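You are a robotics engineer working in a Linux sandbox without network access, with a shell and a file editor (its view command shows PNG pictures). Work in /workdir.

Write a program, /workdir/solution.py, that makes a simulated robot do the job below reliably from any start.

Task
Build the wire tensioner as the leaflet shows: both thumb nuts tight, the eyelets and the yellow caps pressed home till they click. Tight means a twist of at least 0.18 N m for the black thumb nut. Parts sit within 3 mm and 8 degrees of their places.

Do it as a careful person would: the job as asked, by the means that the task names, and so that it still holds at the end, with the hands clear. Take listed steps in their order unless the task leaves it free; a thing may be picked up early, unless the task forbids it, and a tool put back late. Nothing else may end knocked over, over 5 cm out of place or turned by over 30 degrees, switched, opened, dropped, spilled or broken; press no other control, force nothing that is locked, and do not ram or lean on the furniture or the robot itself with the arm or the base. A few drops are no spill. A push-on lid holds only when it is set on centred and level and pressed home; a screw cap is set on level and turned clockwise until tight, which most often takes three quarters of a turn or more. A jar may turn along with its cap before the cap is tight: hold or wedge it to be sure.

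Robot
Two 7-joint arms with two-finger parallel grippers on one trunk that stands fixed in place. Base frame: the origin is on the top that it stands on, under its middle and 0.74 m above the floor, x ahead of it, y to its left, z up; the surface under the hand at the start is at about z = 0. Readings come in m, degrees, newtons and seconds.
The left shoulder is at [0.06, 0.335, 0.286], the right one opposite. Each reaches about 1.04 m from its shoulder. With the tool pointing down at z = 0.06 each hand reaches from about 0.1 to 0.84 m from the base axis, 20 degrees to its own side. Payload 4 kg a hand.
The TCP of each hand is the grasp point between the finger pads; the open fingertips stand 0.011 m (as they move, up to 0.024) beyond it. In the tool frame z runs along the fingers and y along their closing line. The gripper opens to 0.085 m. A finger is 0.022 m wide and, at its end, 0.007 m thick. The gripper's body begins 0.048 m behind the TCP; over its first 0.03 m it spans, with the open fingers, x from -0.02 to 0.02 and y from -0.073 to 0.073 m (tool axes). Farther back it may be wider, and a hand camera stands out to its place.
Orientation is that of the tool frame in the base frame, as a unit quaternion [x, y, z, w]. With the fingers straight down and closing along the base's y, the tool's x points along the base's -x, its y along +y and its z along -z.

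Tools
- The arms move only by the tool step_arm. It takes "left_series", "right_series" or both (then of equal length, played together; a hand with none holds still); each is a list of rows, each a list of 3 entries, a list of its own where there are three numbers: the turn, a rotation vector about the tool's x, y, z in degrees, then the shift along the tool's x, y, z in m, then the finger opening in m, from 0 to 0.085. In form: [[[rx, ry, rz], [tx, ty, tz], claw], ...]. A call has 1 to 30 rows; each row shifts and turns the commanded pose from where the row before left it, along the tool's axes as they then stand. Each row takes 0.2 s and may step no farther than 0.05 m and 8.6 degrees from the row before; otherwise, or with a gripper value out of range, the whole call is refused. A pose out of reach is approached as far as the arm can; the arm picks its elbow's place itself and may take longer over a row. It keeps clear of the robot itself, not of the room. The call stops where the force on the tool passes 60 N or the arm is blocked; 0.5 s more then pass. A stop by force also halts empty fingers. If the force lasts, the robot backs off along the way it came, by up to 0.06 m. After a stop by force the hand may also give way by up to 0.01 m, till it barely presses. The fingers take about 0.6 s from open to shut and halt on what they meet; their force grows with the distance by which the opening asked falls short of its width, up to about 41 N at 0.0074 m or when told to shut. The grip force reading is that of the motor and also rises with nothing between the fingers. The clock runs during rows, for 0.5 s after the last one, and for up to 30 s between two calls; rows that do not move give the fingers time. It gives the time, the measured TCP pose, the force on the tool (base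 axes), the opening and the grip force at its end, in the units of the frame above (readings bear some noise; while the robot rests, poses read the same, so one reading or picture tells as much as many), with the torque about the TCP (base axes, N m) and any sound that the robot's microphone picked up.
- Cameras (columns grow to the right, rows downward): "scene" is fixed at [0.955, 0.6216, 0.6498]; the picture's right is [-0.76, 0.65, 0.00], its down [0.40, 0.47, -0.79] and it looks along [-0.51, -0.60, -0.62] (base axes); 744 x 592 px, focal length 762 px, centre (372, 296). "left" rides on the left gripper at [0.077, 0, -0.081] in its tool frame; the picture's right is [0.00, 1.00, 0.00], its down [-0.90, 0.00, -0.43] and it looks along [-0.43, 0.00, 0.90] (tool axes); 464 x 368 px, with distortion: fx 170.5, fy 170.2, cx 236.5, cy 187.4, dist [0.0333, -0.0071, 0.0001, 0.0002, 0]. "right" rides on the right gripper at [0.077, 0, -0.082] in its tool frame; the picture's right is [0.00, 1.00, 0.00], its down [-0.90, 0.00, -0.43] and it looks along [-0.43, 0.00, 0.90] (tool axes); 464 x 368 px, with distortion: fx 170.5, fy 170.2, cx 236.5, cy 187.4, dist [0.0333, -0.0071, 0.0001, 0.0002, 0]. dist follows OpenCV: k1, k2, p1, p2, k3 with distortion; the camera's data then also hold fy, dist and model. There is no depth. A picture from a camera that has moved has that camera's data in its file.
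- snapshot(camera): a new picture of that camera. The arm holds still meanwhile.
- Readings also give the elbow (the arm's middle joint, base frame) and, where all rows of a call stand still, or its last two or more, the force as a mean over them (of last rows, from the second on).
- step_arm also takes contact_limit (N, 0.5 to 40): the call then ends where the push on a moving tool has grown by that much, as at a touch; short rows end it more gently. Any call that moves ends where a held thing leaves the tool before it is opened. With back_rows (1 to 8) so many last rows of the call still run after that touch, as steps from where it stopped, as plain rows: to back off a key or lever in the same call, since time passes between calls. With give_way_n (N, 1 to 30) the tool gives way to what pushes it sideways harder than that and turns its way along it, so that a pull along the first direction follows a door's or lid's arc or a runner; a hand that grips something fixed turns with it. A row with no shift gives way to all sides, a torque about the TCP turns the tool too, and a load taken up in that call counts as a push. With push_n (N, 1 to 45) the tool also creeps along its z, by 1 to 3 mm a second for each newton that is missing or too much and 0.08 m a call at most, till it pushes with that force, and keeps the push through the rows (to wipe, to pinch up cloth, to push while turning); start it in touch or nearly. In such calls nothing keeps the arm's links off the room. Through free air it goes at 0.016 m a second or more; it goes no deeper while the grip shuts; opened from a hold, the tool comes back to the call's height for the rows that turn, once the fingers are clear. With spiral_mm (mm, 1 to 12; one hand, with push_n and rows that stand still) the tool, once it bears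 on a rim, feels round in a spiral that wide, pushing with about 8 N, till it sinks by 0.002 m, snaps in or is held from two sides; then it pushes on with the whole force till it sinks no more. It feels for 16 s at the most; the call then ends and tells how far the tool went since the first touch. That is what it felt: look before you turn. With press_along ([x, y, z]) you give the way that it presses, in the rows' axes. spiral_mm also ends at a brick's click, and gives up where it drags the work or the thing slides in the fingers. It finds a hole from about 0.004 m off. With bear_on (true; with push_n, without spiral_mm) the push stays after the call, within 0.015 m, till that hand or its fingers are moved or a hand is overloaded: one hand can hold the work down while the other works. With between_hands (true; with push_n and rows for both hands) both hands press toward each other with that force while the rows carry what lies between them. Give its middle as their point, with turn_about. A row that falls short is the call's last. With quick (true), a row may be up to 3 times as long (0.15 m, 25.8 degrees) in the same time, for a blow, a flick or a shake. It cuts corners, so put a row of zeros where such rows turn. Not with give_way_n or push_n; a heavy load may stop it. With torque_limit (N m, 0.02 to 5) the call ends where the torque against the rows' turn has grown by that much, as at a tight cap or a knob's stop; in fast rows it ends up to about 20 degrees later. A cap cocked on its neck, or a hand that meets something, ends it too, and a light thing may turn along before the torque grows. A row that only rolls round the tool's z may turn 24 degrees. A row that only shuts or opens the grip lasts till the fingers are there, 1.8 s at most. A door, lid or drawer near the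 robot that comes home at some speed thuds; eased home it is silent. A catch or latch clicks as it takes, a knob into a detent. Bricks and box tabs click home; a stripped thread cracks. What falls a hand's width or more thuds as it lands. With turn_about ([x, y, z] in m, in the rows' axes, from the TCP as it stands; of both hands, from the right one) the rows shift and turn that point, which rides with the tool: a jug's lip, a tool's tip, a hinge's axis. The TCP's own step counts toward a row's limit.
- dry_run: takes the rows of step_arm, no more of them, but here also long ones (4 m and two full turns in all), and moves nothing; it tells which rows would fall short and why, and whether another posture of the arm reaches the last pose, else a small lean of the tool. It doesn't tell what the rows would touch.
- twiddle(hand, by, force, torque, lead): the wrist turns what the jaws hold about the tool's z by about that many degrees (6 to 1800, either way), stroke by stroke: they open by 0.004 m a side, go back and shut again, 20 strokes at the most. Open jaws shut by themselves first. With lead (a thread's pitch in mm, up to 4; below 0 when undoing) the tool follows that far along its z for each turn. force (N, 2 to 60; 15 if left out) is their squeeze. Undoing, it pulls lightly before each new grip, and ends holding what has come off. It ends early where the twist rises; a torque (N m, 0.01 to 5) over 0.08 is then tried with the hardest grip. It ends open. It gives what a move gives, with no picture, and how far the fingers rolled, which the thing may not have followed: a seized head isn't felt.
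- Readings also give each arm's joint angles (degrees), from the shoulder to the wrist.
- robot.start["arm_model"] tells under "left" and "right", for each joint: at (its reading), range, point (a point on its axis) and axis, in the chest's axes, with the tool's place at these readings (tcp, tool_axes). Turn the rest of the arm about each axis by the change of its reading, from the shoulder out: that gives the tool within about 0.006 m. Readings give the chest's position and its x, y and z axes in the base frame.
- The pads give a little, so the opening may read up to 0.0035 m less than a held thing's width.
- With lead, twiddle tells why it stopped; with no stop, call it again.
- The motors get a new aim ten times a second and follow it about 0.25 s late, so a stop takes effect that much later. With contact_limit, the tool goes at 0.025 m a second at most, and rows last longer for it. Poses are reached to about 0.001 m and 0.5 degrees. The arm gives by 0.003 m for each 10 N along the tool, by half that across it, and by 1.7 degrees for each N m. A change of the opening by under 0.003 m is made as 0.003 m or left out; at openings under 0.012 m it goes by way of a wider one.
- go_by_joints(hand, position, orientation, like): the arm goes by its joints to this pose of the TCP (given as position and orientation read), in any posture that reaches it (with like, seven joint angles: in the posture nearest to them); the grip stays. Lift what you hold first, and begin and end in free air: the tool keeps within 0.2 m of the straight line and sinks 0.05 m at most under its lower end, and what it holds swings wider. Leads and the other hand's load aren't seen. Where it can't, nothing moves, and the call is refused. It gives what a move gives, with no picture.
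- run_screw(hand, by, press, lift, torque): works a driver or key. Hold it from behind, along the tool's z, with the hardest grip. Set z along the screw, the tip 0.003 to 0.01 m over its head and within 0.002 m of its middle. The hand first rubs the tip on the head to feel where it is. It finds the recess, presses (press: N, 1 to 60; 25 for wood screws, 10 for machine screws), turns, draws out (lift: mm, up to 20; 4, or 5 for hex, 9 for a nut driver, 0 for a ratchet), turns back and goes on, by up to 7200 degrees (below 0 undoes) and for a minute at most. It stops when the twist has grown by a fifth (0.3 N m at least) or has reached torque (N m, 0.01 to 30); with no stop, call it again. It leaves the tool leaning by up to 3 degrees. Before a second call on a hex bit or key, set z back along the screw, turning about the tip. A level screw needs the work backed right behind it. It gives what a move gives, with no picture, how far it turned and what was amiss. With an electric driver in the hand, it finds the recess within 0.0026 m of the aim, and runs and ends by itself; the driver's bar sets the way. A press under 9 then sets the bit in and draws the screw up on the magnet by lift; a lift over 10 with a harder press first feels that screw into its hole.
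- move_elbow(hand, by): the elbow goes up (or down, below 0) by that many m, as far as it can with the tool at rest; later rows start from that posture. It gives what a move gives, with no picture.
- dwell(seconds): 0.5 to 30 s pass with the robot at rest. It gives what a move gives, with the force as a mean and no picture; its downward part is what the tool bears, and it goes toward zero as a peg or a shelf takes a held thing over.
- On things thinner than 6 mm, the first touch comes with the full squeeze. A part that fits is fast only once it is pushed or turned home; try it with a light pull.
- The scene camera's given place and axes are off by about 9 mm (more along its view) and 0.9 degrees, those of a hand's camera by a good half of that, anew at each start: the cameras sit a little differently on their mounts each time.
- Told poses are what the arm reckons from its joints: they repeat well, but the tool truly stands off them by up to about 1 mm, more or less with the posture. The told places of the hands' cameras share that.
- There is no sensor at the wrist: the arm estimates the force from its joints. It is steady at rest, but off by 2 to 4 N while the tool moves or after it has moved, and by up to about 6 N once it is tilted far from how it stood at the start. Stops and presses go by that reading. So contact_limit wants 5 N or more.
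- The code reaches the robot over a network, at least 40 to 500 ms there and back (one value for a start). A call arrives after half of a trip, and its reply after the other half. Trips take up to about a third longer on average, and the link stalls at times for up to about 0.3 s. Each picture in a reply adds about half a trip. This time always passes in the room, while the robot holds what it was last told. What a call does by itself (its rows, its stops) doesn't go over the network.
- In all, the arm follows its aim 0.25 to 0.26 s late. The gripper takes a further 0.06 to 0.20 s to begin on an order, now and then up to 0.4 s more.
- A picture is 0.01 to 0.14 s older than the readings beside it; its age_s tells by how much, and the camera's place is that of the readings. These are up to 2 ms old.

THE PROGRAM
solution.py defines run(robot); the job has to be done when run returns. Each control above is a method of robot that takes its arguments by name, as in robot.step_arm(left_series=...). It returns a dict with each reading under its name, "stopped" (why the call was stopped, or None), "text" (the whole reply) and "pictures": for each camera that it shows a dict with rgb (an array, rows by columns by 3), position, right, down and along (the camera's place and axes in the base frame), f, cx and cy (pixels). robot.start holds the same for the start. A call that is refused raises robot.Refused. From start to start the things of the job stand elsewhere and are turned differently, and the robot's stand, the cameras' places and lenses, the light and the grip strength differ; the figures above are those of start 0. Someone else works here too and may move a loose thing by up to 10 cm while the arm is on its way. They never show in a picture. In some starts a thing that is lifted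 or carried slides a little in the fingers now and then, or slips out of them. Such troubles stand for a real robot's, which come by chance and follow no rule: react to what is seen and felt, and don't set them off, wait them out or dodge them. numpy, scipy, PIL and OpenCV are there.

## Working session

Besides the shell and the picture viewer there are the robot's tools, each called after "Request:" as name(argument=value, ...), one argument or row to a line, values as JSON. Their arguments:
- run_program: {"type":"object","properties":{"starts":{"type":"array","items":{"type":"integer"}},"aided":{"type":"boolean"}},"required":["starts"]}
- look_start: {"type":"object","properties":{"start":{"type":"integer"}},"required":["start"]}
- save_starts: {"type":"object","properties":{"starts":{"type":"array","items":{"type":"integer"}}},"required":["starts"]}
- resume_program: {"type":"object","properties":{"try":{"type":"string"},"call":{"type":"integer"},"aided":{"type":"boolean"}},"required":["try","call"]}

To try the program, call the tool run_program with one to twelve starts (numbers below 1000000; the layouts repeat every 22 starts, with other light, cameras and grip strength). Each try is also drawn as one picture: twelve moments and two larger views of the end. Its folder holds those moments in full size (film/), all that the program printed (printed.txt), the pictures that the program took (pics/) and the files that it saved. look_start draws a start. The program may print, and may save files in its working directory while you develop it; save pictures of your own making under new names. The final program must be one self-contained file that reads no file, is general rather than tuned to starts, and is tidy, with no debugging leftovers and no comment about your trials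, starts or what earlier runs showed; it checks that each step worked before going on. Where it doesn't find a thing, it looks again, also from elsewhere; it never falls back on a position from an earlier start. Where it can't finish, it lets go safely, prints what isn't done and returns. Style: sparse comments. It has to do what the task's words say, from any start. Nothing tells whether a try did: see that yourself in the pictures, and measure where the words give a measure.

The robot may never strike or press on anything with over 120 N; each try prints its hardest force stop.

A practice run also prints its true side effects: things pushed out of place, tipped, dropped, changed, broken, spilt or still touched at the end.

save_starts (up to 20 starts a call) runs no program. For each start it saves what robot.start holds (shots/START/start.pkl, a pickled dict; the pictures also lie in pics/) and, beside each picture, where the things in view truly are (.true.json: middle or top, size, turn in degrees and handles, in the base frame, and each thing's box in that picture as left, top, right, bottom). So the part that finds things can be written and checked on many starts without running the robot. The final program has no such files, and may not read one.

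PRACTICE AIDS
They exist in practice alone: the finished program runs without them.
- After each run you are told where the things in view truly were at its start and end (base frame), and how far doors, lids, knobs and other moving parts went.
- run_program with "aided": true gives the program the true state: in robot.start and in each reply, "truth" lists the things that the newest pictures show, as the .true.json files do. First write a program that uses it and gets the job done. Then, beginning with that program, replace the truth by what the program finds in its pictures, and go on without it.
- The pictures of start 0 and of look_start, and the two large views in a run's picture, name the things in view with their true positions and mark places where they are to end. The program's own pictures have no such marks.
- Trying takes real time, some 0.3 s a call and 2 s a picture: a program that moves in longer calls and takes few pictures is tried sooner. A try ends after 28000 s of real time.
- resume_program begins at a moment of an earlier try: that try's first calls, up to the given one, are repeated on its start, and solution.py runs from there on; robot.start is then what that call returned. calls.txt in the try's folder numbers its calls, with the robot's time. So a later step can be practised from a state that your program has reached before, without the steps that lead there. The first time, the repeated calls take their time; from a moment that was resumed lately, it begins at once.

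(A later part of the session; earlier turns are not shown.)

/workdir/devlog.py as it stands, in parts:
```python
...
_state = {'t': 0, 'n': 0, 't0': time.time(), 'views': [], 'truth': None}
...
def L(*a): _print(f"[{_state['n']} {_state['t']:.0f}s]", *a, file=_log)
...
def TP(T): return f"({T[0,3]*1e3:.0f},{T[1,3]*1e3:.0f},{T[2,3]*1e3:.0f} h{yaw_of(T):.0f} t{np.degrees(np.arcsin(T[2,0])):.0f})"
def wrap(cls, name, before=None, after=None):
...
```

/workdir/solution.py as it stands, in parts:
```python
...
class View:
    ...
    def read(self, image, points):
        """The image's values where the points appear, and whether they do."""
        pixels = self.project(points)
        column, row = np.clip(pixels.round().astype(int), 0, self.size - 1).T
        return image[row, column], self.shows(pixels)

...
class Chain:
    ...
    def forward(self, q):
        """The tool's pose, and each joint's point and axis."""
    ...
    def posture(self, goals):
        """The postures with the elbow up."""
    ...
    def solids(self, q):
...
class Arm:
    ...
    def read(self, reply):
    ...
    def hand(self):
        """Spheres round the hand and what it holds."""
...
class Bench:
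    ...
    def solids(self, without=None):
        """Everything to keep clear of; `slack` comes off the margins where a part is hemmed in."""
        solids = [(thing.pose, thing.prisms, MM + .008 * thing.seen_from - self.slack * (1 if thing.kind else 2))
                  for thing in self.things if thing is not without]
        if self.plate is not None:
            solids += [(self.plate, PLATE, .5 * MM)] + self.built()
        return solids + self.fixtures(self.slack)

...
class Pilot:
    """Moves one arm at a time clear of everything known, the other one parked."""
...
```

```bash
cd /workdir; cat fake.py; cat src/a_geometry.py | sed -n 1,140p
```

```text
"""A rough local stand-in for the robot, to shake out the logic."""
import pickle,sys,time,json,importlib
import numpy as np, cv2
from numpy.linalg import inv,norm
from scipy.spatial.transform import Rotation
import vt
from vt import frame,carry,raised,nudge,block,cylinder,MM,KINDS,STEPS,Chain,View,distance_to,gap,turn
from tr import truth
COL={'eyelet':(215,35,35),'disc':(165,168,170),'pad':(245,245,240),'wheel':(190,190,190),'nut':(48,48,50),'lever':(240,130,40),'pulley':(245,160,190),'cap':(245,210,40)}
import os
DROP=float(os.environ.get('DROP',0))
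class Obj:
    drops=0
    def __init__(s,kind,pose): s.kind,s.pose,s.step,s.home,s.turned=kind,pose,None,False,0
    def parts(s):
        K=KINDS[s.kind]; out=[(p,COL[s.kind]) for p in K.prisms]
        if s.kind=='eyelet': out+=[(cylinder(-10,0,7,0,13),(240,240,240))]; out[1]=(out[1][0],(170,170,170))
        if s.kind=='lever': out+=[(cylinder(-41.5,0,3.5,-.05,10.05),(60,35,15)),(cylinder(-11.5,0,3.2,-.05,8.05),(60,35,15))]; out[3]=(out[3][0],(150,150,150))
        if K.is_round: out+=[(cylinder(0,0,3.3,-.05,K.height*1e3+(.05 if s.kind!='cap' else -5)),(60,60,60) if s.kind!='nut' else (15,15,15))]
        return out
def cast(o,d,p):
    x,y,a,b,r,z0,z1=p; o=o-(x,y,0)
    with np.errstate(all='ignore'):
        t0,t1=(z0-o[2])/d[...,2],(z1-o[2])/d[...,2]; lo,hi=np.minimum(t0,t1),np.maximum(t0,t1); top=lo.copy()
        if r:
            A=d[...,0]**2+d[...,1]**2; B=o[0]*d[...,0]+o[1]*d[...,1]; D=np.sqrt(B*B-A*(o[0]**2+o[1]**2-r*r))
            lo=np.maximum(lo,(-B-D)/A); hi=np.minimum(hi,(-B+D)/A)
        else:
            for k,h in((0,a),(1,b)):
                t0,t1=(-h-o[k])/d[...,k],(h-o[k])/d[...,k]; lo=np.maximum(lo,np.minimum(t0,t1)); hi=np.minimum(hi,np.maximum(t0,t1))
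        return np.where((lo<hi)&(lo>0),lo,np.inf),lo==top
class Fake:
    class Refused(Exception): pass
    def __init__(s,n,trouble=0,seed=0):
        s.rng=np.random.default_rng(n+1000*seed); s.trouble=trouble; s.start=st=pickle.load(open(f'shots/{n}/start.pkl','rb')); s.t=0; s.calls=0; s.pics=0; s.bad=[]; s.text=[]
        T=truth(n); s.objs=[]; s.off={p:s.rng.normal(0,.0007,2) for p in STEPS}
        s.leaflet=vt.find_leaflet([View(p) for p in st['pictures'].values()])
        for t in T:
            k=t['name'].split()[-1].replace('arm','lever'); P=frame(*t['centre'][:2],.0055*(k=='eyelet' and t['centre'][2]>.01),t['yaw'])
            if k=='plate': s.plate=P
            elif k!='leaflet': s.objs.append(Obj(k,P))
        for k in KINDS:
            while sum(o.kind==k for o in s.objs)<sum(p.kind==k for p in STEPS): s.objs.append(Obj(k,s.freeplace(s.plate[:3,3],.3)))
        s.ch={h:Chain(st['arm_model'][h],frame(*st['chest position'])) for h in('left','right')}
        s.q={h:np.radians(st[h+'_joint angles']) for h in s.ch}; s.cmd={h:s.tool(h) for h in s.ch}; s.open={h:.085 for h in s.ch}; s.held={h:None for h in s.ch}; s.f={h:0. for h in s.ch}
        s.cam={h:inv(s.tool(h))@View(st['pictures'][h]).told for h in s.ch}; s.err={h:np.r_[s.rng.normal(0,.002,3),s.rng.normal(0,.004,3)] for h in s.ch}; s.rays={}
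    def freeplace(s,c,r,skip=None):
        b=vt.Bench(); b.leaflet=s.leaflet
        while True:
            p=c*(1,1,0)+np.r_[s.rng.uniform(-r,r,2),0]
            if distance_to([(o.pose,KINDS[o.kind].prisms,0) for o in s.objs if o is not skip]+[(s.plate,vt.PLATE,0)]+b.fixtures(),p)>.055 and p[0]>.05: return frame(*p,s.rng.uniform(0,360))
            r*=1.01
    def clear(s,o,P):
        c=carry(P,vt.corners(KINDS[o.kind].prisms)); on=distance_to([(s.plate,vt.PLATE[:1],0)],c*(1,1,0)+(0,0,.006))<0
        return (c[:,2]-.012*on).min()
    def settle(s,o):
        K=KINDS[o.kind]; up=o.pose[2,:3]; mid=frame(z=K.height/2)
        ups=[np.array([0,0,1.]),np.array([0,0,-1.])]+([up*(1,1,0)/(norm(up[:2])+1e-9)] if K.is_round else [np.array([0,1.,0]),np.array([0,-1.,0])])
        u=max(ups,key=lambda u:u@up-.2*(u[2]==0)-2*(o.kind=='lever' and u[2]<0)); R=frame(); R[:3,:3]=Rotation.align_vectors([up],[u])[0].as_matrix()
        P=o.pose@mid@R@frame(roll=180*(K.reversible and u[2]<0))@inv(mid); u=abs(u) if K.reversible else u; o.pose=raised(P,-s.clear(o,P)); u[2]<1 and print('   * lies',round(np.degrees(np.arccos(o.pose[2,2].clip(-1,1)))))
    def tumble(s,o):
        P=s.freeplace(o.pose[:3,3],.05,o)
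        if s.rng.random()<.3 and o.kind not in('lever','wheel'): P=s.plate@frame(*[(-.1,.02),(-.03,-.04),(.1,-.04),(-.05,.05)][s.rng.integers(4)]); print('   * on the plate')
        P[:3,:3]=Rotation.random(None,s.rng).as_matrix(); o.pose=P; s.settle(o); os.environ.get('LOG') and print('   * at',(carry(o.pose,np.array([[0,0,.006]]))[0]*1e3).round())
    def tool(s,h): return s.ch[h].forward(s.q[h][None])[0][0]
    def reply(s,stopped=None,**k):
        s.calls+=1; r=dict(stopped=stopped,text='\n'.join(s.text),time=s.t,pictures={}); s.text=[]
        for h in s.ch:
            T=s.tool(h); r.update({h+'_position':T[:3,3].round(4).tolist(),h+'_orientation':Rotation.from_matrix(T[:3,:3]).as_quat().round(3).tolist(),h+'_joint angles':np.degrees(s.q[h]).round(1).tolist(),h+'_ft_force':[0,0,s.f[h]],h+'_opening':s.open[h],h+'_grasp_force':0})
        r.update(k); return r
    def scenery(s):
        L=s.leaflet; face=L@frame(pitch=-55)
        out=[(s.plate,p,(25,60,150) if i==0 else (150,150,150)) for i,p in enumerate(vt.PLATE)]+[(s.plate,p+(0,0,0,0,0,-1e-4,5e-5),(235,235,235)) for p in vt.LABELS]
        out+=[(face,block(161.5,0,323,420,-2,0),(235,235,230))]+[(face,block(x,y,30,60,-1,.1),(90,130,210)) for x in(45,135,225) for y in(-155,-52,52,155)]
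        b=vt.Bench(); b.leaflet=L
        out+=[(P,p,(170,170,170)) for P,ps,_ in vt.ROBOT+b.fixtures()[-1:] for p in ps]
        out+=[(o.pose,p,c) for o in s.objs for p,c in o.parts()]
        for h in s.ch:
            T=s.tool(h); w=s.open[h]*500; e=vt.tip_length(s.open[h])*1e3
            out+=[(T,block(0,y*(w+3.5),22,7,e-38,e),(40,40,40)) for y in(-1,1)]+[(T,block(0,y*(w+12),24,14,-80,e-8),(40,40,40)) for y in(-1,1)]+[(T,block(0,0,40,130,-130,-48),(40,40,40)),(T,cylinder(0,0,46,-330,-130),(220,220,220))]
            out+=[(P,ps[0]*(1,1,1,1,.8,1,1),(220,220,220)) for P,ps,_ in s.ch[h].solids(s.q[h])[1:]]
        return out
    def snapshot(s,camera):
        s.pics+=1; s.t+=.4; p=dict(s.start['pictures'][camera]); v=View(p); H,W=v.image.shape[:2]; S=2 if camera!='scene' else 1
        if camera!='scene':
            told=s.tool(camera)@s.cam[camera]; p.update(position=told[:3,3],right=told[:3,0],down=told[:3,1],along=told[:3,2]); v.pose=told@nudge(s.err[camera])
        if camera not in s.rays:
            u,w=np.meshgrid((np.arange(W*S)+.5)/S-.5,(np.arange(H*S)+.5)/S-.5); K=np.array([[v.focal[0],0,v.centre[0]],[0,v.focal[1],v.centre[1]],[0,0,1]])
            f=cv2.undistortPoints(np.stack([u,w],-1).reshape(-1,1,2),K,v.lens).reshape(H*S,W*S,2); s.rays[camera]=np.dstack([f,np.ones((H*S,W*S))]).astype(np.float32)
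        R=s.rays[camera]; dz=R@v.pose[2,:3].astype(np.float32)
        depth=np.where(dz<-1e-3,-v.pose[2,3]/np.minimum(dz,-1e-3),1e3).astype(np.float32); im=np.empty((H*S,W*S,3),np.float32); im[:]=(60,145,100)
        for P,pr,c in s.scenery():
            x,y,a,b,r,z0,z1=pr; n=2 if max(a,b,z1-z0)<.04 else 7
            pts=carry(P,np.c_[tuple(vt.grid(np.linspace(x-a-r,x+a+r,n),np.linspace(y-b-r,y+b+r,n),np.linspace(z0,z1,n)))]); px=v.project(pts); ok=px[:,0]>-9e3
            if not ok.any(): continue
            lo,hi=((px.min(0)-4)*S).astype(int).clip(0),((px.max(0)+4)*S).astype(int).clip(0)
            if not ok.all():
                if not v.shows(px,-60).any(): continue
                lo,hi=(0,0),(W*S,H*S)
            sl=np.s_[lo[1]:hi[1],lo[0]:hi[0]]; M=(inv(P)@v.pose).astype(np.float32)
            if not depth[sl].size: continue
            t,top=cast(M[:3,3].astype(float),R[sl]@M[:3,:3].T,pr); hit=t<depth[sl]; depth[sl][hit]=t[hit]; im[sl][hit]=np.where(top[hit,None],1,.8)*c
        im=cv2.GaussianBlur(cv2.resize(im,(W,H),interpolation=cv2.INTER_AREA),(0,0),.5)+s.rng.normal(0,2,(H,W,3)); p['rgb']=im.clip(0,255).astype(np.uint8); s.last=p['rgb']
        return s.reply(pictures={camera:p})
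    def seat(s,st): return s.plate@(vt.LEVER_SEAT@st.seat if st.on_lever else st.seat)
    def support(s,o,P):
        """lowest allowed shift down for the held part, and the step it is on"""
        if KINDS[o.kind].is_round and KINDS[o.kind].reversible and P[2,2]<0: P=P@frame(z=KINDS[o.kind].height,roll=180)
        if o.step: return (P[2,3]-s.seat(o.step)[2,3]-(0 if o.home else o.step.rest)),o.step,0
        for st in STEPS:
            S=s.seat(st)
            if o.kind=='eyelet' and S[:3,2]@P[:3,2]<0: S=S@KINDS['eyelet'].turns[1]
            if st.kind==o.kind and not any(b.step is st for b in s.objs) and norm(S[:2,3]-P[:2,3])<.01 and abs(S[2,2]-(abs(P[2,2]) if KINDS[o.kind].reversible else P[2,2]))<.03+.07*(o.kind=='eyelet'):
                e=norm(S[:2,3]-P[:2,3]+s.off[st]); h=P[2,3]-S[2,3]
                return (h-(st.entry-.00125 if o.kind=='pad' else st.rest),st,e) if e<.0012 or o.pose[2,3]-S[2,3]<st.entry-.0011 else (h-st.entry,None,e)
        return s.clear(o,P),None,0
    def track(s,h,q,a,b):
        for T in vt.line(a,b,.02):
            for _ in range(3):
                C,pts,ax=s.ch[h].forward(q[None]); e=np.r_[T[:3,3]-C[0,:3,3],Rotation.from_matrix(T[:3,:3]@C[0,:3,:3].T).as_rotvec()]; J=np.c_[np.cross(ax[0],C[0,:3,3]-pts[0]),ax[0]]
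                q=np.clip(q+(J@np.linalg.solve(J.T@J+1e-5*np.eye(6),e)).clip(-.3,.3),*s.ch[h].limits)
        return q
    def row(s,T,r): return T@nudge(np.r_[r[1],np.radians(r[0])])
    def dry_run(s,**k):
        (h,rows),=[(n[:-7],v) for n,v in k.items()]; assert len(rows)<=30; q,T=s.q[h],s.cmd[h]
        for r in rows:
            N=s.row(T,r); q=s.track(h,q,T,N); T=N
            if gap(s.ch[h].forward(q[None])[0][0],T)>.003: return dict(text='would fall short')
        return dict(text='every row is in reach')
    def check(s,h):
        b=vt.Bench(); b.leaflet=s.leaflet; o='left' if h=='right' else 'right'; c,r=s.ch[h].spheres(s.q[h][None],vt.hand_spheres(s.open[h])); T=s.tool(h)
        groups={'fix':b.fixtures(),'arm':s.ch[o].solids(s.q[o]),'plate':[(s.plate,vt.PLATE,0)],'thing':[(x.pose,KINDS[x.kind].prisms,0) for x in s.objs if not(s.held[h] and s.held[h][0] is x) and gap(x.pose,T)<.2 and not (x.step and s.open[h]<.002)]}
        for n,g in groups.items():
            d=(distance_to([(P,p,0) for P,p,_ in g],c)-r).min()
            if d<-.002: s.bad.append((round(s.t),h,n,round(float(d)*1e3)))
    def claw(s,h,w):
        T=s.tool(h)
        if s.held[h]:
            o=s.held[h][0]
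            if w>s.open[h]:
                s.held[h]=None; s.open[h]=w; d,st,e=s.support(o,o.pose)
                if st and d<.003: o.step=st; o.pose=raised(s.seat(st),0 if o.home or not st.rest else st.rest)
                else:
                    if d>.003 or e: s.bad.append((round(s.t),'dropped',o.kind,round(d*1e3)))
                    s.settle(o)
            return
        if w<s.open[h]-.002:
            e=vt.tip_length(.02); x,z,y=np.meshgrid(np.linspace(-.011,.011,9),np.linspace(e-.03,e,21),np.linspace(-s.open[h]/2,s.open[h]/2,171),indexing='ij'); pts=np.stack([x,y,z],-1)
            for o in s.objs:
                if gap(o.pose,T)<.09 and (not o.step or o.kind=='nut' and gap(o.pose,T)<.04):
                    ins=distance_to([(inv(T)@o.pose,KINDS[o.kind].prisms,0)],pts)<0
                    if ins.any():
                        a,b=y[ins].min(),y[ins].max(); G=inv(T)@o.pose; G[1,3]-=(a+b)/2; s.held[h]=[o,G]; s.open[h]=.025 if o.kind=='pad' else b-a; o.pose=T@G; return
        s.open[h]=w
    def step_arm(s,contact_limit=None,push_n=None,spiral_mm=None,press_along=None,**k):
        (h,rows),=[(n[:-7],v) for n,v in k.items()]; stopped=None
        if not 1<=len(rows)<=30 or any(norm(r[0])>8.6 or norm(r[1])>.05 or not 0<=r[2]<=.085 for r in rows): raise Exception('bad rows '+str(rows))
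        if s.trouble and len(rows)>6 and not s.held[h] and not contact_limit and s.rng.random()<.03*s.trouble:
            o=s.rng.choice([o for o in s.objs if not o.step]+[None])
            if o: o.pose=s.freeplace(o.pose[:3,3],.08,o); print('   * moved',o.kind)
        if spiral_mm:
            s.t+=10; d,st,e=s.support(s.held[h][0],s.held[h][0].pose); print('   * spiral',round(e*1e3,1))
            if e<.004: N=s.cmd[h].copy(); N[:3,3]+=s.miss*(1,1,0)-(0,0,.002); rows=[[[0,0,0],(inv(s.cmd[h])@N)[:3,3],rows[0][2]]]
        for r in rows:
            s.t+=.2; s.claw(h,r[2]); N=s.cmd[h]=s.row(s.cmd[h],r); s.f[h]=0.; o=s.held[h] and s.held[h][0]; d=1
            if o: d,st,e=s.support(o,N@s.held[h][1])
            elif s.open[h]<.002:
                for x in s.objs:
                    tip=carry(N,np.array([[0,0,.0237]]))[0]; top=x.pose[2,3]+(.02 if x.kind=='eyelet' else .014)
                    if x.step and x.kind in('cap','eyelet') and norm(tip[:2]-x.pose[:2,3])<.012: o,st,d=x,x.step,tip[2]-top
            if d<0:
                s.f[h]=-d/.0003
                if st and o.kind in('cap','eyelet') and not o.home and s.f[h]>25 and not contact_limit and (not s.held[h] or s.rng.random()>.2*s.trouble):
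                    o.home,o.step=True,st; s.text.append('heard: snap'); d+=st.rest; o.pose=s.seat(st); s.f[h]=-d/.0003
                N=raised(N,-d)
                if contact_limit or s.f[h]>60: stopped='touch'; s.cmd[h]=N; s.f[h]=0.
            s.q[h]=s.track(h,s.q[h],s.tool(h),N); T=s.tool(h)
            if gap(T,N)>.003: s.text.append('out of reach'); s.cmd[h]=T; s.bad.append((round(s.t),h,'short')); break
            if s.held[h]:
                o=s.held[h][0]; o.pose=T@s.held[h][1]
                if s.trouble and len(rows)>6 and not contact_limit:
                    x=s.rng.random()
                    if x<.004*s.trouble: s.held[h][1]=frame(.002,0,.001)@s.held[h][1]; print('   * slid',o.kind)
                    elif x<.008*s.trouble+DROP*(o.drops<1) and not o.step and T[2,3]>.09: o.drops+=1; s.tumble(o); s.held[h]=None; s.open[h]=0.; stopped='the held thing left the tool'
            s.check(h)
            if stopped: break
        s.t+=.7; return s.reply(stopped)
    def move_elbow(s,hand,by):
        s.t+=2; ch=s.ch[hand]; T=s.tool(hand); q=s.q[hand]
        while abs(q[2])>.4:
            n=ch.settle((q-np.eye(7)[2]*.05*np.sign(q[2]))[None],T)[0]
            if not (abs(n)<ch.limits[1]).all() or abs(n[2])>abs(q[2])-1e-3: break
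            q=n
        s.q[hand]=q; return s.reply()
    def go_by_joints(s,hand,position,orientation,like):
        s.t+=8; s.q[hand]=np.radians(like); s.cmd[hand]=s.tool(hand); print('   * go_by_joints'); return s.reply()
    def twiddle(s,hand,by,lead,torque=1):
        s.held[hand]=None
        T=s.tool(hand); o=min((o for o in s.objs if o.kind=='nut'),key=lambda o:gap(o.pose,T)); n=min(by,2160-o.turned); o.turned+=n; s.t+=12+n/15
        if norm(o.pose[:2,3]-T[:2,3])>.002: s.bad.append('twiddle off')
        o.pose=raised(o.pose,-n/360e3); o.home=o.turned>=2160; s.cmd[hand]=raised(T,-n/360e3); s.q[hand]=s.track(hand,s.q[hand],T,s.cmd[hand]); s.open[hand]=.0385
        return s.reply('the twist at the wrist rose to the torque asked for' if n<by else None,**{'fingers rolled':n})
if __name__=='__main__':
    import os
    trouble=float(os.environ.get('TROUBLE',0))
    if os.environ.get('LOG'): exec(open('devlog.py').read().replace("open('log.txt','w',buffering=1)","sys.stdout"),vt.__dict__)
    for n in map(int,sys.argv[1:]):
        t0=time.time(); F=Fake(n,trouble); print('== start',n,flush=True)
        vt.run(F)
        print('   RESULT',n,'ok' if all(o.step and (o.home or not o.step.rest) for o in F.objs) else 'FAILED','t',round(F.t),'calls',F.calls,'pics',F.pics,'cpu',round(time.time()-t0),[min((b for b in F.bad if b[1:3]==k),key=lambda b:b[-1]) for k in {b[1:3] for b in F.bad}],flush=True)
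"""Builds the wire tensioner: finds the plate and the parts with the cameras and fits them in the leaflet's order."""
from collections import Counter
from contextlib import suppress
from copy import copy
from dataclasses import dataclass, field, replace
from itertools import chain as concatenated, islice, product

import cv2
import numpy as np
from numpy.linalg import inv, norm
from scipy.linalg import block_diag
from scipy.ndimage import binary_fill_holes
from scipy.spatial import Delaunay
from scipy.spatial.transform import Rotation

MM = 1e-3
cv2.setNumThreads(1)


class Retry(Exception):
    """An attempt went wrong in a way that a fresh one may mend."""


# ---------------------------------------------------------------- frames and solids

def frame(x=0., y=0., z=0., yaw=0., pitch=0., roll=0.):
    x, y, z, yaw, pitch, roll = np.broadcast_arrays(x, y, z, yaw, pitch, roll)
    angles = np.stack([yaw, pitch, roll], -1).reshape(-1, 3)
    T = np.tile(np.eye(4), x.shape + (1, 1))
    T[..., :3, :3] = Rotation.from_euler('ZYX', angles, degrees=True).as_matrix().reshape(x.shape + (3, 3))
    T[..., :3, 3] = np.stack([x, y, z], -1)
    return T


def frame_from(position, axes):
    T = frame(*position)
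    T[:3, :3] = Rotation.from_matrix(np.transpose(axes)).as_matrix()
    return T


def tool_frame(x, y, z, heading, tilt):
    """Fingers down, camera toward `heading`; a positive `tilt` swings the fingers that way."""
    return frame(x, y, z, heading, -np.asarray(tilt), 180.)


def nudge(twist):
    T = np.eye(4)
    T[:3, :3], T[:3, 3] = cv2.Rodrigues(np.asarray(twist[3:], float))[0], twist[:3]
    return T


def raised(T, dz):
    T = T.copy()
    T[..., 2, 3] += dz
    return T


def carry(T, points):
    return points @ np.swapaxes(T[..., :3, :3], -1, -2) + T[..., None, :3, 3]


def turn(A, B):
    """Rotation vector from A to B in A's axes, in degrees."""
    return Rotation.from_matrix(np.swapaxes(A[..., :3, :3], -1, -2) @ B[..., :3, :3]).as_rotvec(degrees=True)


def gap(A, B):
    return norm(A[..., :3, 3] - B[..., :3, 3], axis=-1)


def between(A, B, share):
    return A @ nudge(np.r_[(inv(A) @ B)[:3, 3], np.radians(turn(A, B))] * share)


def yaw_of(T):
    return np.degrees(np.arctan2(T[..., 1, 0], T[..., 0, 0]))


def grid(*axes):
    return [a.ravel() for a in np.meshgrid(*axes)]


def block(x, y, length, width, bottom, top):
    """Prisms are (x, y, half length, half width, corner radius, bottom, top); given in mm."""
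    return np.array([x, y, length / 2, width / 2, 0, bottom, top]) * MM


def cylinder(x, y, radius, bottom, top):
    return np.array([x, y, 0, 0, radius, bottom, top]) * MM


def distance(prism, points):
    x, y, half_length, half_width, radius, bottom, top = prism.astype(points.dtype)
    a, b = abs(points[..., 0] - x) - half_length, abs(points[..., 1] - y) - half_width
    side = np.sqrt(np.maximum(a, 0) ** 2 + np.maximum(b, 0) ** 2) + np.minimum(np.maximum(a, b), 0) - radius
    end = np.maximum(bottom - points[..., 2], points[..., 2] - top)
    return np.sqrt(np.maximum(side, 0) ** 2 + np.maximum(end, 0) ** 2) + np.minimum(np.maximum(side, end), 0)


def distance_to(solids, points):
    """Distance of each point from the nearest of the solids, each (pose, prisms, margin)."""
    flat = points.reshape(-1, 3).astype(np.float32)
    nearest = np.ones(len(flat), np.float32)
    for pose, prisms, margin in solids:
        local = np.asfortranarray(carry(inv(pose).astype(np.float32), flat))
        for prism in prisms:
            nearest = np.minimum(nearest, distance(prism, local) - np.float32(margin))
    return nearest.reshape(points.shape[:-1])


def rim(prism, tone, count=32):
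    """Samples of a prism's top edge: point, outward normal, height of the side, colour step inward."""
    x, y, half_length, half_width, radius, bottom, top = prism
    if radius:
        angle = np.arange(count) * 2 * np.pi / count
        normals = np.c_[np.cos(angle), np.sin(angle)]
        points = radius * normals
    else:
        points, normals = [], []
        for normal in np.array([(1, 0), (0, 1), (-1, 0), (0, -1)]):
            half = np.array([half_length, half_width])
            along = normal[::-1] * half
            n = max(2, round(count * norm(along) / half.sum() / 2))
            points += [normal * half + along * t for t in np.linspace(-1, 1, n + 2)[1:-1]]
            normals += [normal] * n
    ones = np.ones((len(points), 1))
    return np.c_[np.add(points, (x, y)), top * ones, normals, 0 * ones, (top - bottom) * ones, ones * tone]


def ring(x, y, radius, height, tone, count=32):
    return rim(cylinder(x, y, radius, height, height), tone, count)


def corners(prisms):
    points = []
    for x, y, half_length, half_width, radius, bottom, top in prisms:
        if radius:
            flat = ring(0, 0, radius / MM, 0, LIGHT, 24)[:, :2]
        else:
            flat = np.transpose(grid([-half_length, half_length], [-half_width, half_width]))
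```

```bash
cd /workdir; for r in 059 060 061 062; do echo == $r; ls runs/${r}_start237; tail -5 runs/${r}_start237/calls.txt; cut -c1-600 runs/${r}_start237/printed.txt | head -40; done; ls shots | tr '\n' ' '
```

```text
== 059
pics
== 060
calls.txt
film
film.png
pics
printed.txt
solution.py
99 121.1 s step_arm
100 122.0 s step_arm
101 123.0 s step_arm
102 136.4 s step_arm
103 136.6 s snapshot
['time: 136.4', 'left_position: [0.9217, 0.0875, 0.2197]', 'left_orientation: [0.924, 0.001, 0.383, -0.001]', 'left_ft_force: [-3.0, 0.1, 1.0]', 'left_wrist_torque: [-0.07, -0.31, -0.06]', 'left_opening: 0.0401', 'left_grasp_force: 31.8', 'left_joint angles: [18.0, 63.6, -10.8, 33.5, 34.6, 43.7, -36.0]', 'left_elbow: [0.4199, 0.2189, 0.4739]', "left joints allow a turn about the tool's z of: [220.0, -150.0]"]
== 061
calls.txt
film
film.png
pics
printed.txt
solution.py
100 122.0 s step_arm
101 123.0 s step_arm
102 136.4 s step_arm
103 142.7 s go_by_joints
104 142.8 s snapshot
['time: 142.7', 'left_position: [0.71, 0.0502, 0.1902]', 'left_orientation: [0.779, -0.488, 0.34, 0.2]', 'left_ft_force: [-4.6, -14.4, 13.7]', 'left_wrist_torque: [1.76, 0.01, 0.89]', 'left_opening: 0.0401', 'left_grasp_force: 31.8', 'left_joint angles: [-12.3, 51.4, -39.5, 79.7, -15.1, 27.5, 68.8]', 'left_elbow: [0.3779, 0.4059, 0.5509]', 'the left upper arm leant on something, up to 76 N', 'hardest press of base, trunk or arm so far: 70 N', 'stops so far: 1', 'stopped (left hand): the arm was blocked (upper arm on something outside); the commanded pose is now the measured one']
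== 062
calls.txt
film
film.png
pics
printed.txt
solution.py
102 136.4 s step_arm
103 142.7 s go_by_joints
104 144.0 s dry_run
105 144.6 s step_arm
106 145.8 s snapshot
['time: 144.6', 'left_position: [0.7157, 0.0672, 0.1739]', 'left_orientation: [0.777, -0.501, 0.336, 0.178]', 'left_ft_force: [0.7, 8.4, -1.0]', 'left_wrist_torque: [-0.61, -0.27, -0.46]', 'left_opening: 0.0401', 'left_grasp_force: 31.8', 'left_joint angles: [-12.1, 51.8, -37.4, 79.7, -14.8, 27.2, 71.5]', 'left_elbow: [0.3789, 0.4049, 0.5489]', "left joints allow a turn about the tool's z of: [160.0, -280.0]", 'the left upper arm leant on something, up to 100 N', 'hardest press of base, trunk or arm so far: 92 N', 'stops so far: 2', 'stopped in row 1 (left hand): the arm was blocked (upper arm
0 1 10 11 12 13 14 15 16 17 18 19 2 20 21 22 23 24 25 26 27 28 29 3 30 31 32 33 34 35 36 37 38 39 4 5 6 68 7 8 82 9 tail: cannot open 'runs/059_start237/calls.txt' for reading: No such file or directory
cut: runs/059_start237/printed.txt: No such file or directory
```

```bash
cd /workdir; grep -l "go_by_joints" runs/05[3-8]*/calls.txt | wc -l; ls -d runs/05[3-8]* | wc -l; grep -c "go_by_joints" runs/05[3-8]*/calls.txt | tr '\n' ' '; echo; grep -h -B6 -A3 "go_by_joints" runs/053*/log.txt | cut -c1-220 | head -150
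```

```text
27
42
runs/053_start210/calls.txt:0 runs/053_start211/calls.txt:1 runs/053_start212/calls.txt:1 runs/053_start213/calls.txt:1 runs/053_start214/calls.txt:1 runs/053_start215/calls.txt:0 runs/053_start216/calls.txt:1 runs/053_start217/calls.txt:3 runs/053_start218/calls.txt:1 runs/053_start219/calls.txt:0 runs/053_start220/calls.txt:0 runs/053_start231/calls.txt:1 runs/054_start210/calls.txt:0 runs/055_start210/calls.txt:0 runs/056_start221/calls.txt:0 runs/056_start222/calls.txt:1 runs/056_start223/calls.txt:1 runs/056_start224/calls.txt:1 runs/056_start225/calls.txt:0 runs/056_start226/calls.txt:0 runs/056_start227/calls.txt:0 runs/056_start228/calls.txt:1 runs/056_start229/calls.txt:1 runs/056_start230/calls.txt:1 runs/056_start232/calls.txt:1 runs/056_start233/calls.txt:1 runs/057_start202/calls.txt:3 runs/057_start204/calls.txt:0 runs/057_start224/calls.txt:1 runs/057_start50/calls.txt:1 runs/058_start234/calls.txt:1 runs/058_start235/calls.txt:2 runs/058_start236/calls.txt:2 runs/058_start237/calls.txt:1 runs/058_start238/calls.txt:0 runs/058_start239/calls.txt:2 runs/058_start240/calls.txt:1 runs/058_start241/calls.txt:0 runs/058_start242/calls.txt:0 runs/058_start243/calls.txt:0 runs/058_start244/calls.txt:2 runs/058_start245/calls.txt:1 
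[3 6s]     go_by_joints {} (462.2,-286.9,303.3 y160.7) F [0.2, 0.8, 0.2] op 0.0853 q [5, 14, -2, 91, 0, 75, 154] []
[5 14s]   flew right (268,-587,249 h-50 t0) [-12, 8, 45, 112, -6, 63, 9]
[6 17s]   flew left (335,-60,169 h-165 t-0) [40, 32, -23, 92, 15, 58, 98]
[8 21s]   flew left (304,-36,169 h-90 t-0) [53, 26, -4, 99, 2, 54, 32]
--
[78 134s]   flew right (360,65,86 h134 t55) [17, 56, -12, 90, -46, 66, 141]
[80 135s]   flew right (336,87,50 h134 t55) [19, 60, -14, 92, -48, 60, 144]
[81 137s]     feel free [ 0.7  0.7 -0.5] F 1.7
[85 140s]   took (324.3,100.4,0.0 y134.2) s0.87 op 22.0 in hand [0.7 0.  0.4]
[86 142s]   flew right (566,-9,120 h149 t0) [38, 49, 12, 67, -10, 65, 123]
[87 142s]     plate (449.2,-54.9,0.0 y-0.8) [] uncovered 0 lever 
[89 154s]     go_by_joints {} (564.4,-6.1,220.6 y179.1) F [-0.7, -1.5, -1.0] op 0.022 q [44, 29, -1, 96, 44, 37, 103] []
[90 156s]   flew right (564,-7,66 h180 t-35) [55, 45, 16, 104, 62, 16, 75]
[96 162s]     search True 0.2,5.0:0.1/6 0.5,0.4:1.6/3
[96 162s]     threaded True [0.5 0.4 7.2] rest 4.0 entry 9.0
--
[11 30s]   flew left (210,203,218 h-120 t20) [25, -6, 14, 135, -20, 60, 120]
[12 30s]   located 4 (157.6,115.9,0.0 y86.2) [-1.4 -0.5 -7.8] [-0.04  0.22  0.12]
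[14 39s]   flew left (269,587,250 h50 t-0) [-11, 8, 45, 111, -6, 63, 10]
[16 48s]   flew right (190,116,170 h-180 t-0) [58, 31, -23, 95, 14, 57, 94]
[18 52s]   flew right (174,88,169 h119 t-0) [69, 26, -8, 101, 4, 54, 41]
[20 56s]   flew right (134,93,169 h45 t0) [87, 25, 10, 102, -6, 53, -30]
[23 70s]     go_by_joints {} (69.7,115.8,220.5 y-0.2) F [0.8, 0.7, -0.8] op 0.0851 q [103, 26, 1, 94, 21, 66, -112] []
[24 71s]   flew right (70,116,148 h0 t20) [103, 31, 2, 100, 23, 55, -116]
[25 71s]   located 4 (159.0,117.0,0.0 y86.4) [ 5.7 -3.6  8.1] [0.25 0.3  0.22]
[25 71s] BEARINGS (425.6,106.0,0.0 y0.5) lever 54,-156; eyelet 163,-87; pulley 233,-117; cap 332,-173; pulley 355,-93; cap 269,101; cap 372,12; pad 18,214; plain 281,8; wheel 358,113; nut 310,201; eyelet 309,264; nut -36
--
[21 40s]   flew right (421,165,169 h15 t-0) [58, 48, 10, 59, -7, 74, -35]
[23 43s]   flew right (391,235,147 h-45 t20) [75, 65, 29, 32, -7, 92, -105]
[24 43s]   located 4 (451.8,172.3,0.0 y-11.0) [4.3 0.7 0.1] [-0.09  0.3   0.13]
[24 43s] BEARINGS (512.4,-231.6,0.0 y-87.8) eyelet 607,8; wheel 720,13; pad 538,-33; pulley 149,118; cap 274,40; lever 75,107; cap 207,-48; cap 398,-147; disc 436,-22; nut 515,-85; pulley 287,-33; eyelet 597,-116; pad 83
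[24 43s] STEP eyelet in the IN slot real 40
[24 43s]   pick right eyelet (606.9,7.7,0.0 y72.1) (602,-7,25 h72 t50) direct e3.1 s0.72 w0.88
[26 67s]     go_by_joints {} (592.8,-36.1,220.5 y72.3) F [1.3, -2.4, -1.9] op 0.0357 q [6, 34, -3, 99, -70, 46, 116] []
[27 68s]   flew right (592,-37,91 h72 t50) [4, 49, -7, 103, -86, 39, 141]
[29 69s]   flew right (603,-7,50 h72 t50) [6, 55, -9, 100, -94, 35, 147]
[30 72s]     feel free [-1.1 -1.  -0.7] F -0.5
--
[3 5s]     go_by_joints {} (445.6,311.8,338.9 y-157.2) F [1.0, -0.2, 0.5] op 0.0851 q [1, 10, -1, 89, 0, 81, 155] []
[5 14s]   flew right (273,-588,250 h-50 t0) [-29, 7, 25, 110, -3, 63, 5]
[6 16s]   flew left (336,60,168 h-165 t-0) [35, 21, -13, 110, 6, 50, 114]
[8 19s]   flew left (304,84,170 h-90 t0) [48, 16, 4, 117, -1, 47, 46]
--
[3 6s]     go_by_joints {} (351.0,-296.6,346.5 y161.0) F [0.2, -0.5, -1.1] op 0.0852 q [14, -3, 7, 102, 0, 81, 154] []
[5 14s]   flew right (278,-581,248 h-50 t-0) [-16, 8, 39, 111, -6, 63, 6]
[6 16s]   flew left (572,-52,170 h-150 t0) [31, 53, -14, 50, 11, 78, 108]
[8 19s]   flew left (494,19,217 h-60 t20) [30, 24, 0, 98, -15, 42, 40]
--
[115 195s]   flew left (331,42,99 h-120 t-35) [64, 42, -5, 99, 33, 67, 30]
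[117 197s]   flew left (342,64,52 h-120 t-35) [63, 46, -4, 104, 37, 58, 27]
[118 199s]     feel free [ 0.2 -0.7  0.2] F 1.3
[122 202s]   took (348.5,75.8,0.0 y59.7) s0.93 op 22.1 in hand [-0.3  0.   0.4]
[123 207s]   flew left (662,-4,117 h1 t15) [39, 52, 14, 63, -4, 53, -30]
[124 207s]     plate (548.5,-54.7,0.0 y0.0) [] uncovered 0 lever 
[126 221s]     go_by_joints {} (658.9,-4.7,219.7 y-0.1) F [0.5, -3.1, 0.4] op 0.0221 q [45, 38, 1, 97, 90, 34, -120] []
[127 223s]   flew left (659,-4,61 h-0 t55) [44, 56, 0, 99, 117, 40, -153]
[133 229s]     search True 1.3,-4.5:0.3/6 0.6,0.1:1.6/4
[133 229s]     threaded True [0.7 0.1 7.1] rest 4.0 entry 9.0
--
[318 819s]   pick left lever (747.4,-90.2,0.0 y99.6) (746,-83,28 h-80 t35) aside e5.0 s0.78 w0.88
[319 825s]   flew right (276,-579,250 h-50 t0) [-35, 7, 16, 111, -2, 63, 2]
[320 829s]   flew left (743,-59,102 h-80 t35) [11, 69, -25, 39, -9, 57, 67]
[322 831s]   flew left (744,-83,53 h-81 t35) [13, 74, -25, 37, -9, 54, 68]
[323 833s]     feel free [ 0.2 -0.2 -0. ] F 1.8
[326 837s]   took (744.8,-90.0,0.0 y99.0) s0.82 op 14.9 in hand [-0.2  0.  -0.1]
[328 852s]     go_by_joints {} (465.4,126.2,219.9 y-119.8) F [-0.1, -2.4, 0.9] op 0.0149 q [4, 33, -3, 89, -31, 76, 126] []
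[329 854s]   flew left (466,126,99 h-120 t35) [4, 44, -3, 95, -34, 61, 136]
[331 855s]   flew left (453,106,54 h-120 t35) [5, 48, -5, 98, -36, 54, 138]
[332 858s]     feel free [ 0.1 -0.1  1.2] F 1.2
--
[88 136s]   flew right (298,113,87 h166 t55) [38, 64, 1, 68, -42, 90, 144]
[90 137s]   flew right (266,121,49 h165 t55) [41, 66, 1, 73, -44, 84, 147]
[91 139s]     feel free [ 0.5  0.2 -0.1] F -1.3
[95 142s]   took (249.3,125.4,0.0 y164.9) s0.85 op 22.1 in hand [0.2 0.  0.6]
[96 145s]   flew right (564,-5,121 h150 t-0) [45, 50, 25, 68, -21, 67, 130]
[97 145s]     plate (450.0,-56.2,0.0 y0.1) [] uncovered 0 lever 
[99 157s]     go_by_joints {} (563.8,-5.9,220.3 y180.0) F [-0.4, 0.3, 0.1] op 0.0221 q [44, 29, -1, 96, 43, 37, 104] []
[100 159s]   flew right (564,-6,65 h-180 t-35) [56, 45, 17, 104, 63, 14, 74]
[106 165s]     search True 0.7,5.7:-0.0/5 0.0,0.5:1.7/3
[106 165s]     threaded True [0.  0.5 7.1] rest 4.0 entry 9.0
--
[3 5s]     go_by_joints {} (500.4,315.7,238.5 y-156.2) F [-0.3, 0.2, -0.5] op 0.0852 q [1, 22, 0, 93, 0, 66, 154] []
[4 7s]     move_elbow {'by': 0.2} (436.9,-143.2,249.6 y180.0) F [0.5, 0.6, 0.1] op 0.0852 q [6, 21, -28, 94, 10, 67, 144] []
[5 13s]   flew right (390,-336,330 h0 t0) [2, 3, 4, 99, 0, 78, 1]
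[6 15s]   flew left (484,75,170 h-150 t-0) [30, 32, -2, 89, 2, 59, 118]
```

```bash
cd /workdir; cat build.sh; cat ed.py; cat > dump.py <<'EOF'

# ---- dump of planning failures
_route = Pilot.clear_route
def _dumping(s, arm, goal, onward):
    r = _route(s, arm, goal, onward)
    if r is None:
        plain = lambda a: dict(side=a.side, joints=a.joints, pose=a.pose, aim=a.aim, claw=a.claw, opening=a.opening, hand=a.hand(), parking=a.parking)
        with open('fails.pkl', 'ab') as f:
            pickle.dump(dict(n=_state['n'], side=arm.side, arms=[plain(a) for a in s.arms], goal=goal, onward=onward, solids=s.bench.solids(), leaflet=s.bench.leaflet, shunned=len(s.shunned),
                             model=arm.robot.start['arm_model'], chest=(arm.robot.start['chest position'], arm.robot.start['chest axes'])), f)
        L('  no route to', TP(goal), np.degrees(arm.chain.posture(goal[None])[0]).round().tolist(), 'from', np.degrees(arm.joints).round().tolist())
    return r
Pilot.clear_route = _dumping
wrap(Arm, 'swing', before=lambda arm, posture: L('  swing to', np.degrees(posture).round(1).tolist(), TP(arm.chain.forward(posture[None])[0][0])))
EOF
./build.sh dev; cat dump.py >> solution.py; cat >> solution.py <<'EOF'
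class _Done(BaseException): pass
def _stop(r, *a, **k): raise _Done()
wrap(Arm, 'swing', after=lambda r, arm, p: _state['n'] > 50 and _stop(r))
_run = run
def run(robot):
    try: _run(robot)
    except _Done: pass
EOF
python -c "import ast;ast.parse(open('solution.py').read())"
```

```text
#!/bin/sh
cd /workdir; cat src/a_geometry.py src/b_vision.py src/c_arm.py src/d_bench.py src/e_job.py > vt.py
if [ "$1" = dev ]; then cat vt.py devlog.py > solution.py; elif [ "$1" = clean ]; then cp vt.py solution.py; fi
G,V,A,B,J=[f'/workdir/src/{n}.py' for n in ('a_geometry','b_vision','c_arm','d_bench','e_job')]
def sub(path, old, new, count=1):
    s=open(path).read()
    assert s.count(old)==count, (s.count(old), path, old)
    open(path,'w').write(s.replace(old,new))
def cut(path, first, nxt, new):
    s=open(path).read(); a=s.index(first); b=s.index(nxt,a+1)
    open(path,'w').write(s[:a]+new+s[b:])
```

Request:
run_program(
  starts=[237],
)

```text
start 237: the program ran to its end; ended at 161 s after 118 calls; force stops 0; side effects: wt eyelet is still touched; pressed on cell tensioner with the arm or base; picture: runs/063_start237/film.png
truly, at the start (base frame, m): tensioner plate middle [0.536, -0.167, 0.029], turned -143.0 degrees; steel pressure disc middle [0.546, 0.023, 0.004], turned 108.0 degrees; white wiper pad middle [0.404, 0.071, 0.005], turned 28.0 degrees; white wiper pad middle [0.295, -0.236, 0.005], turned -167.0 degrees; steel pressure disc middle [0.343, 0.112, 0.004], turned 96.0 degrees; tension wheel middle [0.283, -0.11, 0.008], turned 4.0 degrees; orange dancer arm middle [0.758, -0.226, 0.016], turned 60.0 degrees; pink guide pulley middle [0.522, 0.151, 0.006], turned 154.0 degrees; pink guide pulley middle [0.837, -0.169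, 0.006], turned 171.0 degrees; black thumb nut middle [0.45, 0.166, 0.008], turned 101.0 degrees; black thumb nut middle [0.341, 0.056, 0.008], turned 68.0 degrees; yellow retaining cap middle [0.764, 0.203, 0.007], turned -177.0 degrees; yellow retaining cap middle [0.456, 0.063, 0.007], turned 73.0 degrees; yellow retaining cap middle [0.753, -0.123, 0.007], turned 79.0 degrees; red wire eyelet middle [0.622, 0.032, 0.007], turned -14.0 degrees; red wire eyelet middle [0.931, 0.083, 0.007], turned -90.0 degrees
truly, at the end (base frame, m): tensioner plate middle [0.536, -0.167, 0.029], turned -142.0 degrees; steel pressure disc middle [0.546, 0.023, 0.004], turned 108.0 degrees; white wiper pad middle [0.404, 0.071, 0.005], turned 28.0 degrees; white wiper pad middle [0.295, -0.236, 0.005], turned -167.0 degrees; steel pressure disc middle [0.343, 0.112, 0.004], turned 96.0 degrees; tension wheel middle [0.283, -0.11, 0.008], turned 4.0 degrees; orange dancer arm middle [0.758, -0.226, 0.016], turned 60.0 degrees; pink guide pulley middle [0.522, 0.151, 0.006], turned 154.0 degrees; pink guide pulley middle [0.837, -0.169, 0.006], turned 171.0 degrees; black thumb nut middle [0.45, 0.166, 0.008], turned 101.0 degrees; black thumb nut middle [0.341, 0.056, 0.008], turned 68.0 degrees; yellow retaining cap middle [0.764, 0.203, 0.007], turned -177.0 degrees; yellow retaining cap middle [0.456, 0.063, 0.007], turned 73.0 degrees; yellow retaining cap middle [0.753, -0.123, 0.007], turned 79.0 degrees; red wire eyelet middle [0.619, -0.059, 0.023], turned -142.0 degrees; red wire eyelet middle [0.762, -0.004, 0.254], turned -170.0 degrees
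[54] something is in the way of the fingers at the eyelet
[70] something is in the way of the fingers at the eyelet
```

```bash
cd /workdir; ./build.sh clean; ls runs/063_start237; cut -c1-260 runs/063_start237/log.txt | tail -60
```

```text
calls.txt
fails.pkl
film
film.png
log.txt
pics
printed.txt
solution.py
views.pkl
[13 23s]   located 4 (534.4,-167.3,0.0 y-142.4) [-7.6 -0.9 -1.7] [-0.41  0.26 -0.33]
[14 28s]   flew left (391,334,329 h-0 t-0) [16, 3, 18, 100, -1, 78, 2]
[16 35s]   flew right (557,-190,170 h135 t-0) [3, 37, -22, 83, 15, 63, 108]
[18 38s]   flew right (519,-196,169 h60 t0) [14, 31, -3, 92, 1, 57, 43]
[20 42s]   flew right (503,-159,169 h-15 t-0) [31, 31, 16, 93, -9, 58, -28]
[23 46s]     move_elbow {'by': 0.2} (490.8,-90.9,148.1 y-59.9) F [-1.2, 0.9, -0.3] op 0.0853 q [53, 37, 19, 91, 11, 57, -103] []
[23 46s]   flew right (491,-91,148 h-60 t20) [53, 37, 19, 91, 11, 57, -103]
[24 46s]   located 4 (535.9,-167.6,0.0 y-142.5) [3.8 1.9 1.8] [-0.14 -0.3   0.05]
[24 46s] BEARINGS (518.2,215.8,0.0 y89.7) eyelet 928,85; cap 760,200; cap 751,-123; eyelet 622,32; pulley 521,151; lever 758,-226; cap 456,61; disc 545,23; nut 450,166; pad 402,72; pulley 836,-169; disc 341,111; nut 340,54; wheel 283,-110; pad 294,-237
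[24 46s] STEP eyelet in the IN slot real 31
[24 46s]   pick right eyelet (622.1,31.5,0.0 y-12.9) (618,32,25 h-13 t0) aside e3.9 s0.91 w0.62
[25 49s]   flew right (618,32,105 h-13 t-0) [32, 60, -3, 46, 3, 74, -47]
[27 50s]   flew right (620,32,51 h-14 t-0) [32, 63, -3, 49, 3, 68, -48]
[28 53s]     feel free [-0.8 -0.1  2.4] F 4.7
[29 54s]     feel free [-0.8 -0.1  2.4] F 4.7
[29 54s] !! something is in the way of the fingers at the eyelet
[29 54s] STEP eyelet in the IN slot real 36
[30 55s]   pick left eyelet (623.3,30.2,0.0 y-14.2) (619,31,25 h-14 t0) aside e4.2 s0.78 w0.62
[31 60s]   flew right (270,-588,250 h-50 t0) [-40, 7, 12, 110, -2, 63, 3]
[33 65s]   flew left (619,32,105 h-14 t-0) [32, 54, 9, 58, -8, 69, -10]
[35 66s]   flew left (616,32,51 h-14 t-0) [32, 58, 8, 61, -8, 62, -9]
[36 69s]     feel touch [ 0.3 -0.6  3. ] F -0.5
[37 70s]     feel free [ 0.3 -0.4  3.1] F 2.0
[37 70s] !! something is in the way of the fingers at the eyelet
[37 70s] STEP eyelet in the IN slot real 45
[38 72s]   pick left eyelet (620.8,31.9,0.0 y-13.8) (621,32,24 h-104 t0) aside e4.5 s0.80 w0.62
[39 75s]   flew left (621,32,104 h-103 t-0) [23, 55, -12, 57, 11, 68, 69]
[41 76s]   flew left (622,32,49 h-104 t0) [22, 59, -12, 59, 12, 63, 69]
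[42 79s]     feel free [-0.2 -0.6 -0.3] F 2.0
[45 82s]   took (621.4,32.6,0.0 y-13.1) s1.00 op 40.1 in hand [-0.5  0.  -0.2]
[46 85s]   flew left (450,-1,104 h-45 t0) [42, 39, 2, 90, -2, 51, 6]
[48 86s]   flew left (451,-0,48 h-45 t-0) [41, 45, 2, 92, -2, 44, 6]
[49 89s]     feel free [ 0.  -0.   1.2] F 4.4
[49 89s]     let go, part at (450.0,-0.1,0.2 y44.8)
[52 92s]   flew left (451,0,103 h-45 t0) [41, 39, 1, 90, -1, 51, 6]
[53 92s]   aside (451,0,103 h-45 t0)
[53 92s]   pick left eyelet (449.4,-0.1,0.0 y45.6) (439,-11,27 h-134 t-40) direct e2.5 s0.85 w0.89
[54 96s]   flew left (422,-29,98 h-135 t-40) [65, 50, -1, 84, 40, 69, 46]
[56 98s]   flew left (440,-10,53 h-135 t-40) [64, 54, 0, 88, 44, 62, 42]
[57 100s]     feel free [-0.1  0.4 -0.5] F 2.1
[61 104s]   took (450.8,0.4,0.0 y44.7) s0.91 op 22.1 in hand [-0.   0.  -0.6]
[63 111s]     move_elbow {'by': 0.2} (603.4,-71.1,116.4 y37.3) F [-3.1, -0.3, 1.6] op 0.0221 q [57, 61, 10, 55, 34, 69, -104] []
[63 111s]   flew left (603,-71,116 h37 t40) [57, 61, 10, 55, 34, 69, -104]
[64 111s]     plate (535.4,-167.8,0.0 y-142.4) [] uncovered 0 lever 
[65 113s]   flew left (603,-72,63 h38 t50) [62, 69, 14, 56, 41, 67, -115]
[71 119s]     search True 3.5,-4.5:0.6/7 0.6,-0.2:1.8/7
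[71 119s]     threaded True [ 0.7 -0.3  6.5] rest 4.0 entry 9.0
[79 126s]     step_arm {} (603.1,-71.9,36.8 y38.2) F [-3.3, 0.2, 16.9] op 0.0221 q  ['heard: snap']
[80 126s]     press 26 True 8.2/10 8.2/13 8.1/14 8.0/17 7.9/18 5.8/18 5.7/21 1.3/17 1.4/3
[80 126s]     let go, part at (624.1,-55.3,22.4 y-23.6)
[82 129s] STEP eyelet in the OUT slot real 96
[83 130s]   pick left eyelet (930.5,83.8,0.0 y-91.2) (921,84,25 h-1 t45) aside e7.3 s0.81 w0.44
[84 132s]   flew left (894,86,95 h-1 t45) [20, 66, -4, 53, 45, 25, -54]
[86 134s]   flew left (919,82,49 h-0 t45) [19, 74, -5, 42, 43, 27, -51]
[87 136s]     feel free [-1.1 -0.5  0.6] F 2.1
[90 139s]   took (928.9,82.9,0.0 y-90.1) s0.91 op 40.1 in hand [-0.1  0.   1.5]
[90 139s]   no route to (427,27,95 h-135 t45) [16.0, 52.0, 0.0, 86.0, -40.0, 73.0, 142.0] from [19.0, 69.0, -7.0, 43.0, 41.0, 31.0, -48.0]
[90 139s]   no route to (427,27,95 h-135 t45) [16.0, 52.0, 0.0, 86.0, -40.0, 73.0, 142.0] from [19.0, 69.0, -7.0, 43.0, 41.0, 31.0, -48.0]
[90 139s]   swing to [15.7, 40.8, 0.1, 81.0, -38.3, 85.5, 132.0] (427,27,220 h-135 t45)
[92 159s]     go_by_joints {} (772.0,58.2,232.4 y-67.0) F [-5.6, -12.6, 17.1] op 0.0401 q [-12, 53, -45, 73, 4, 24, 52] ['the left upper arm leant on something, up to 197 N', 'stopped (left hand): the arm was blocked (upper arm on something outside)']
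```

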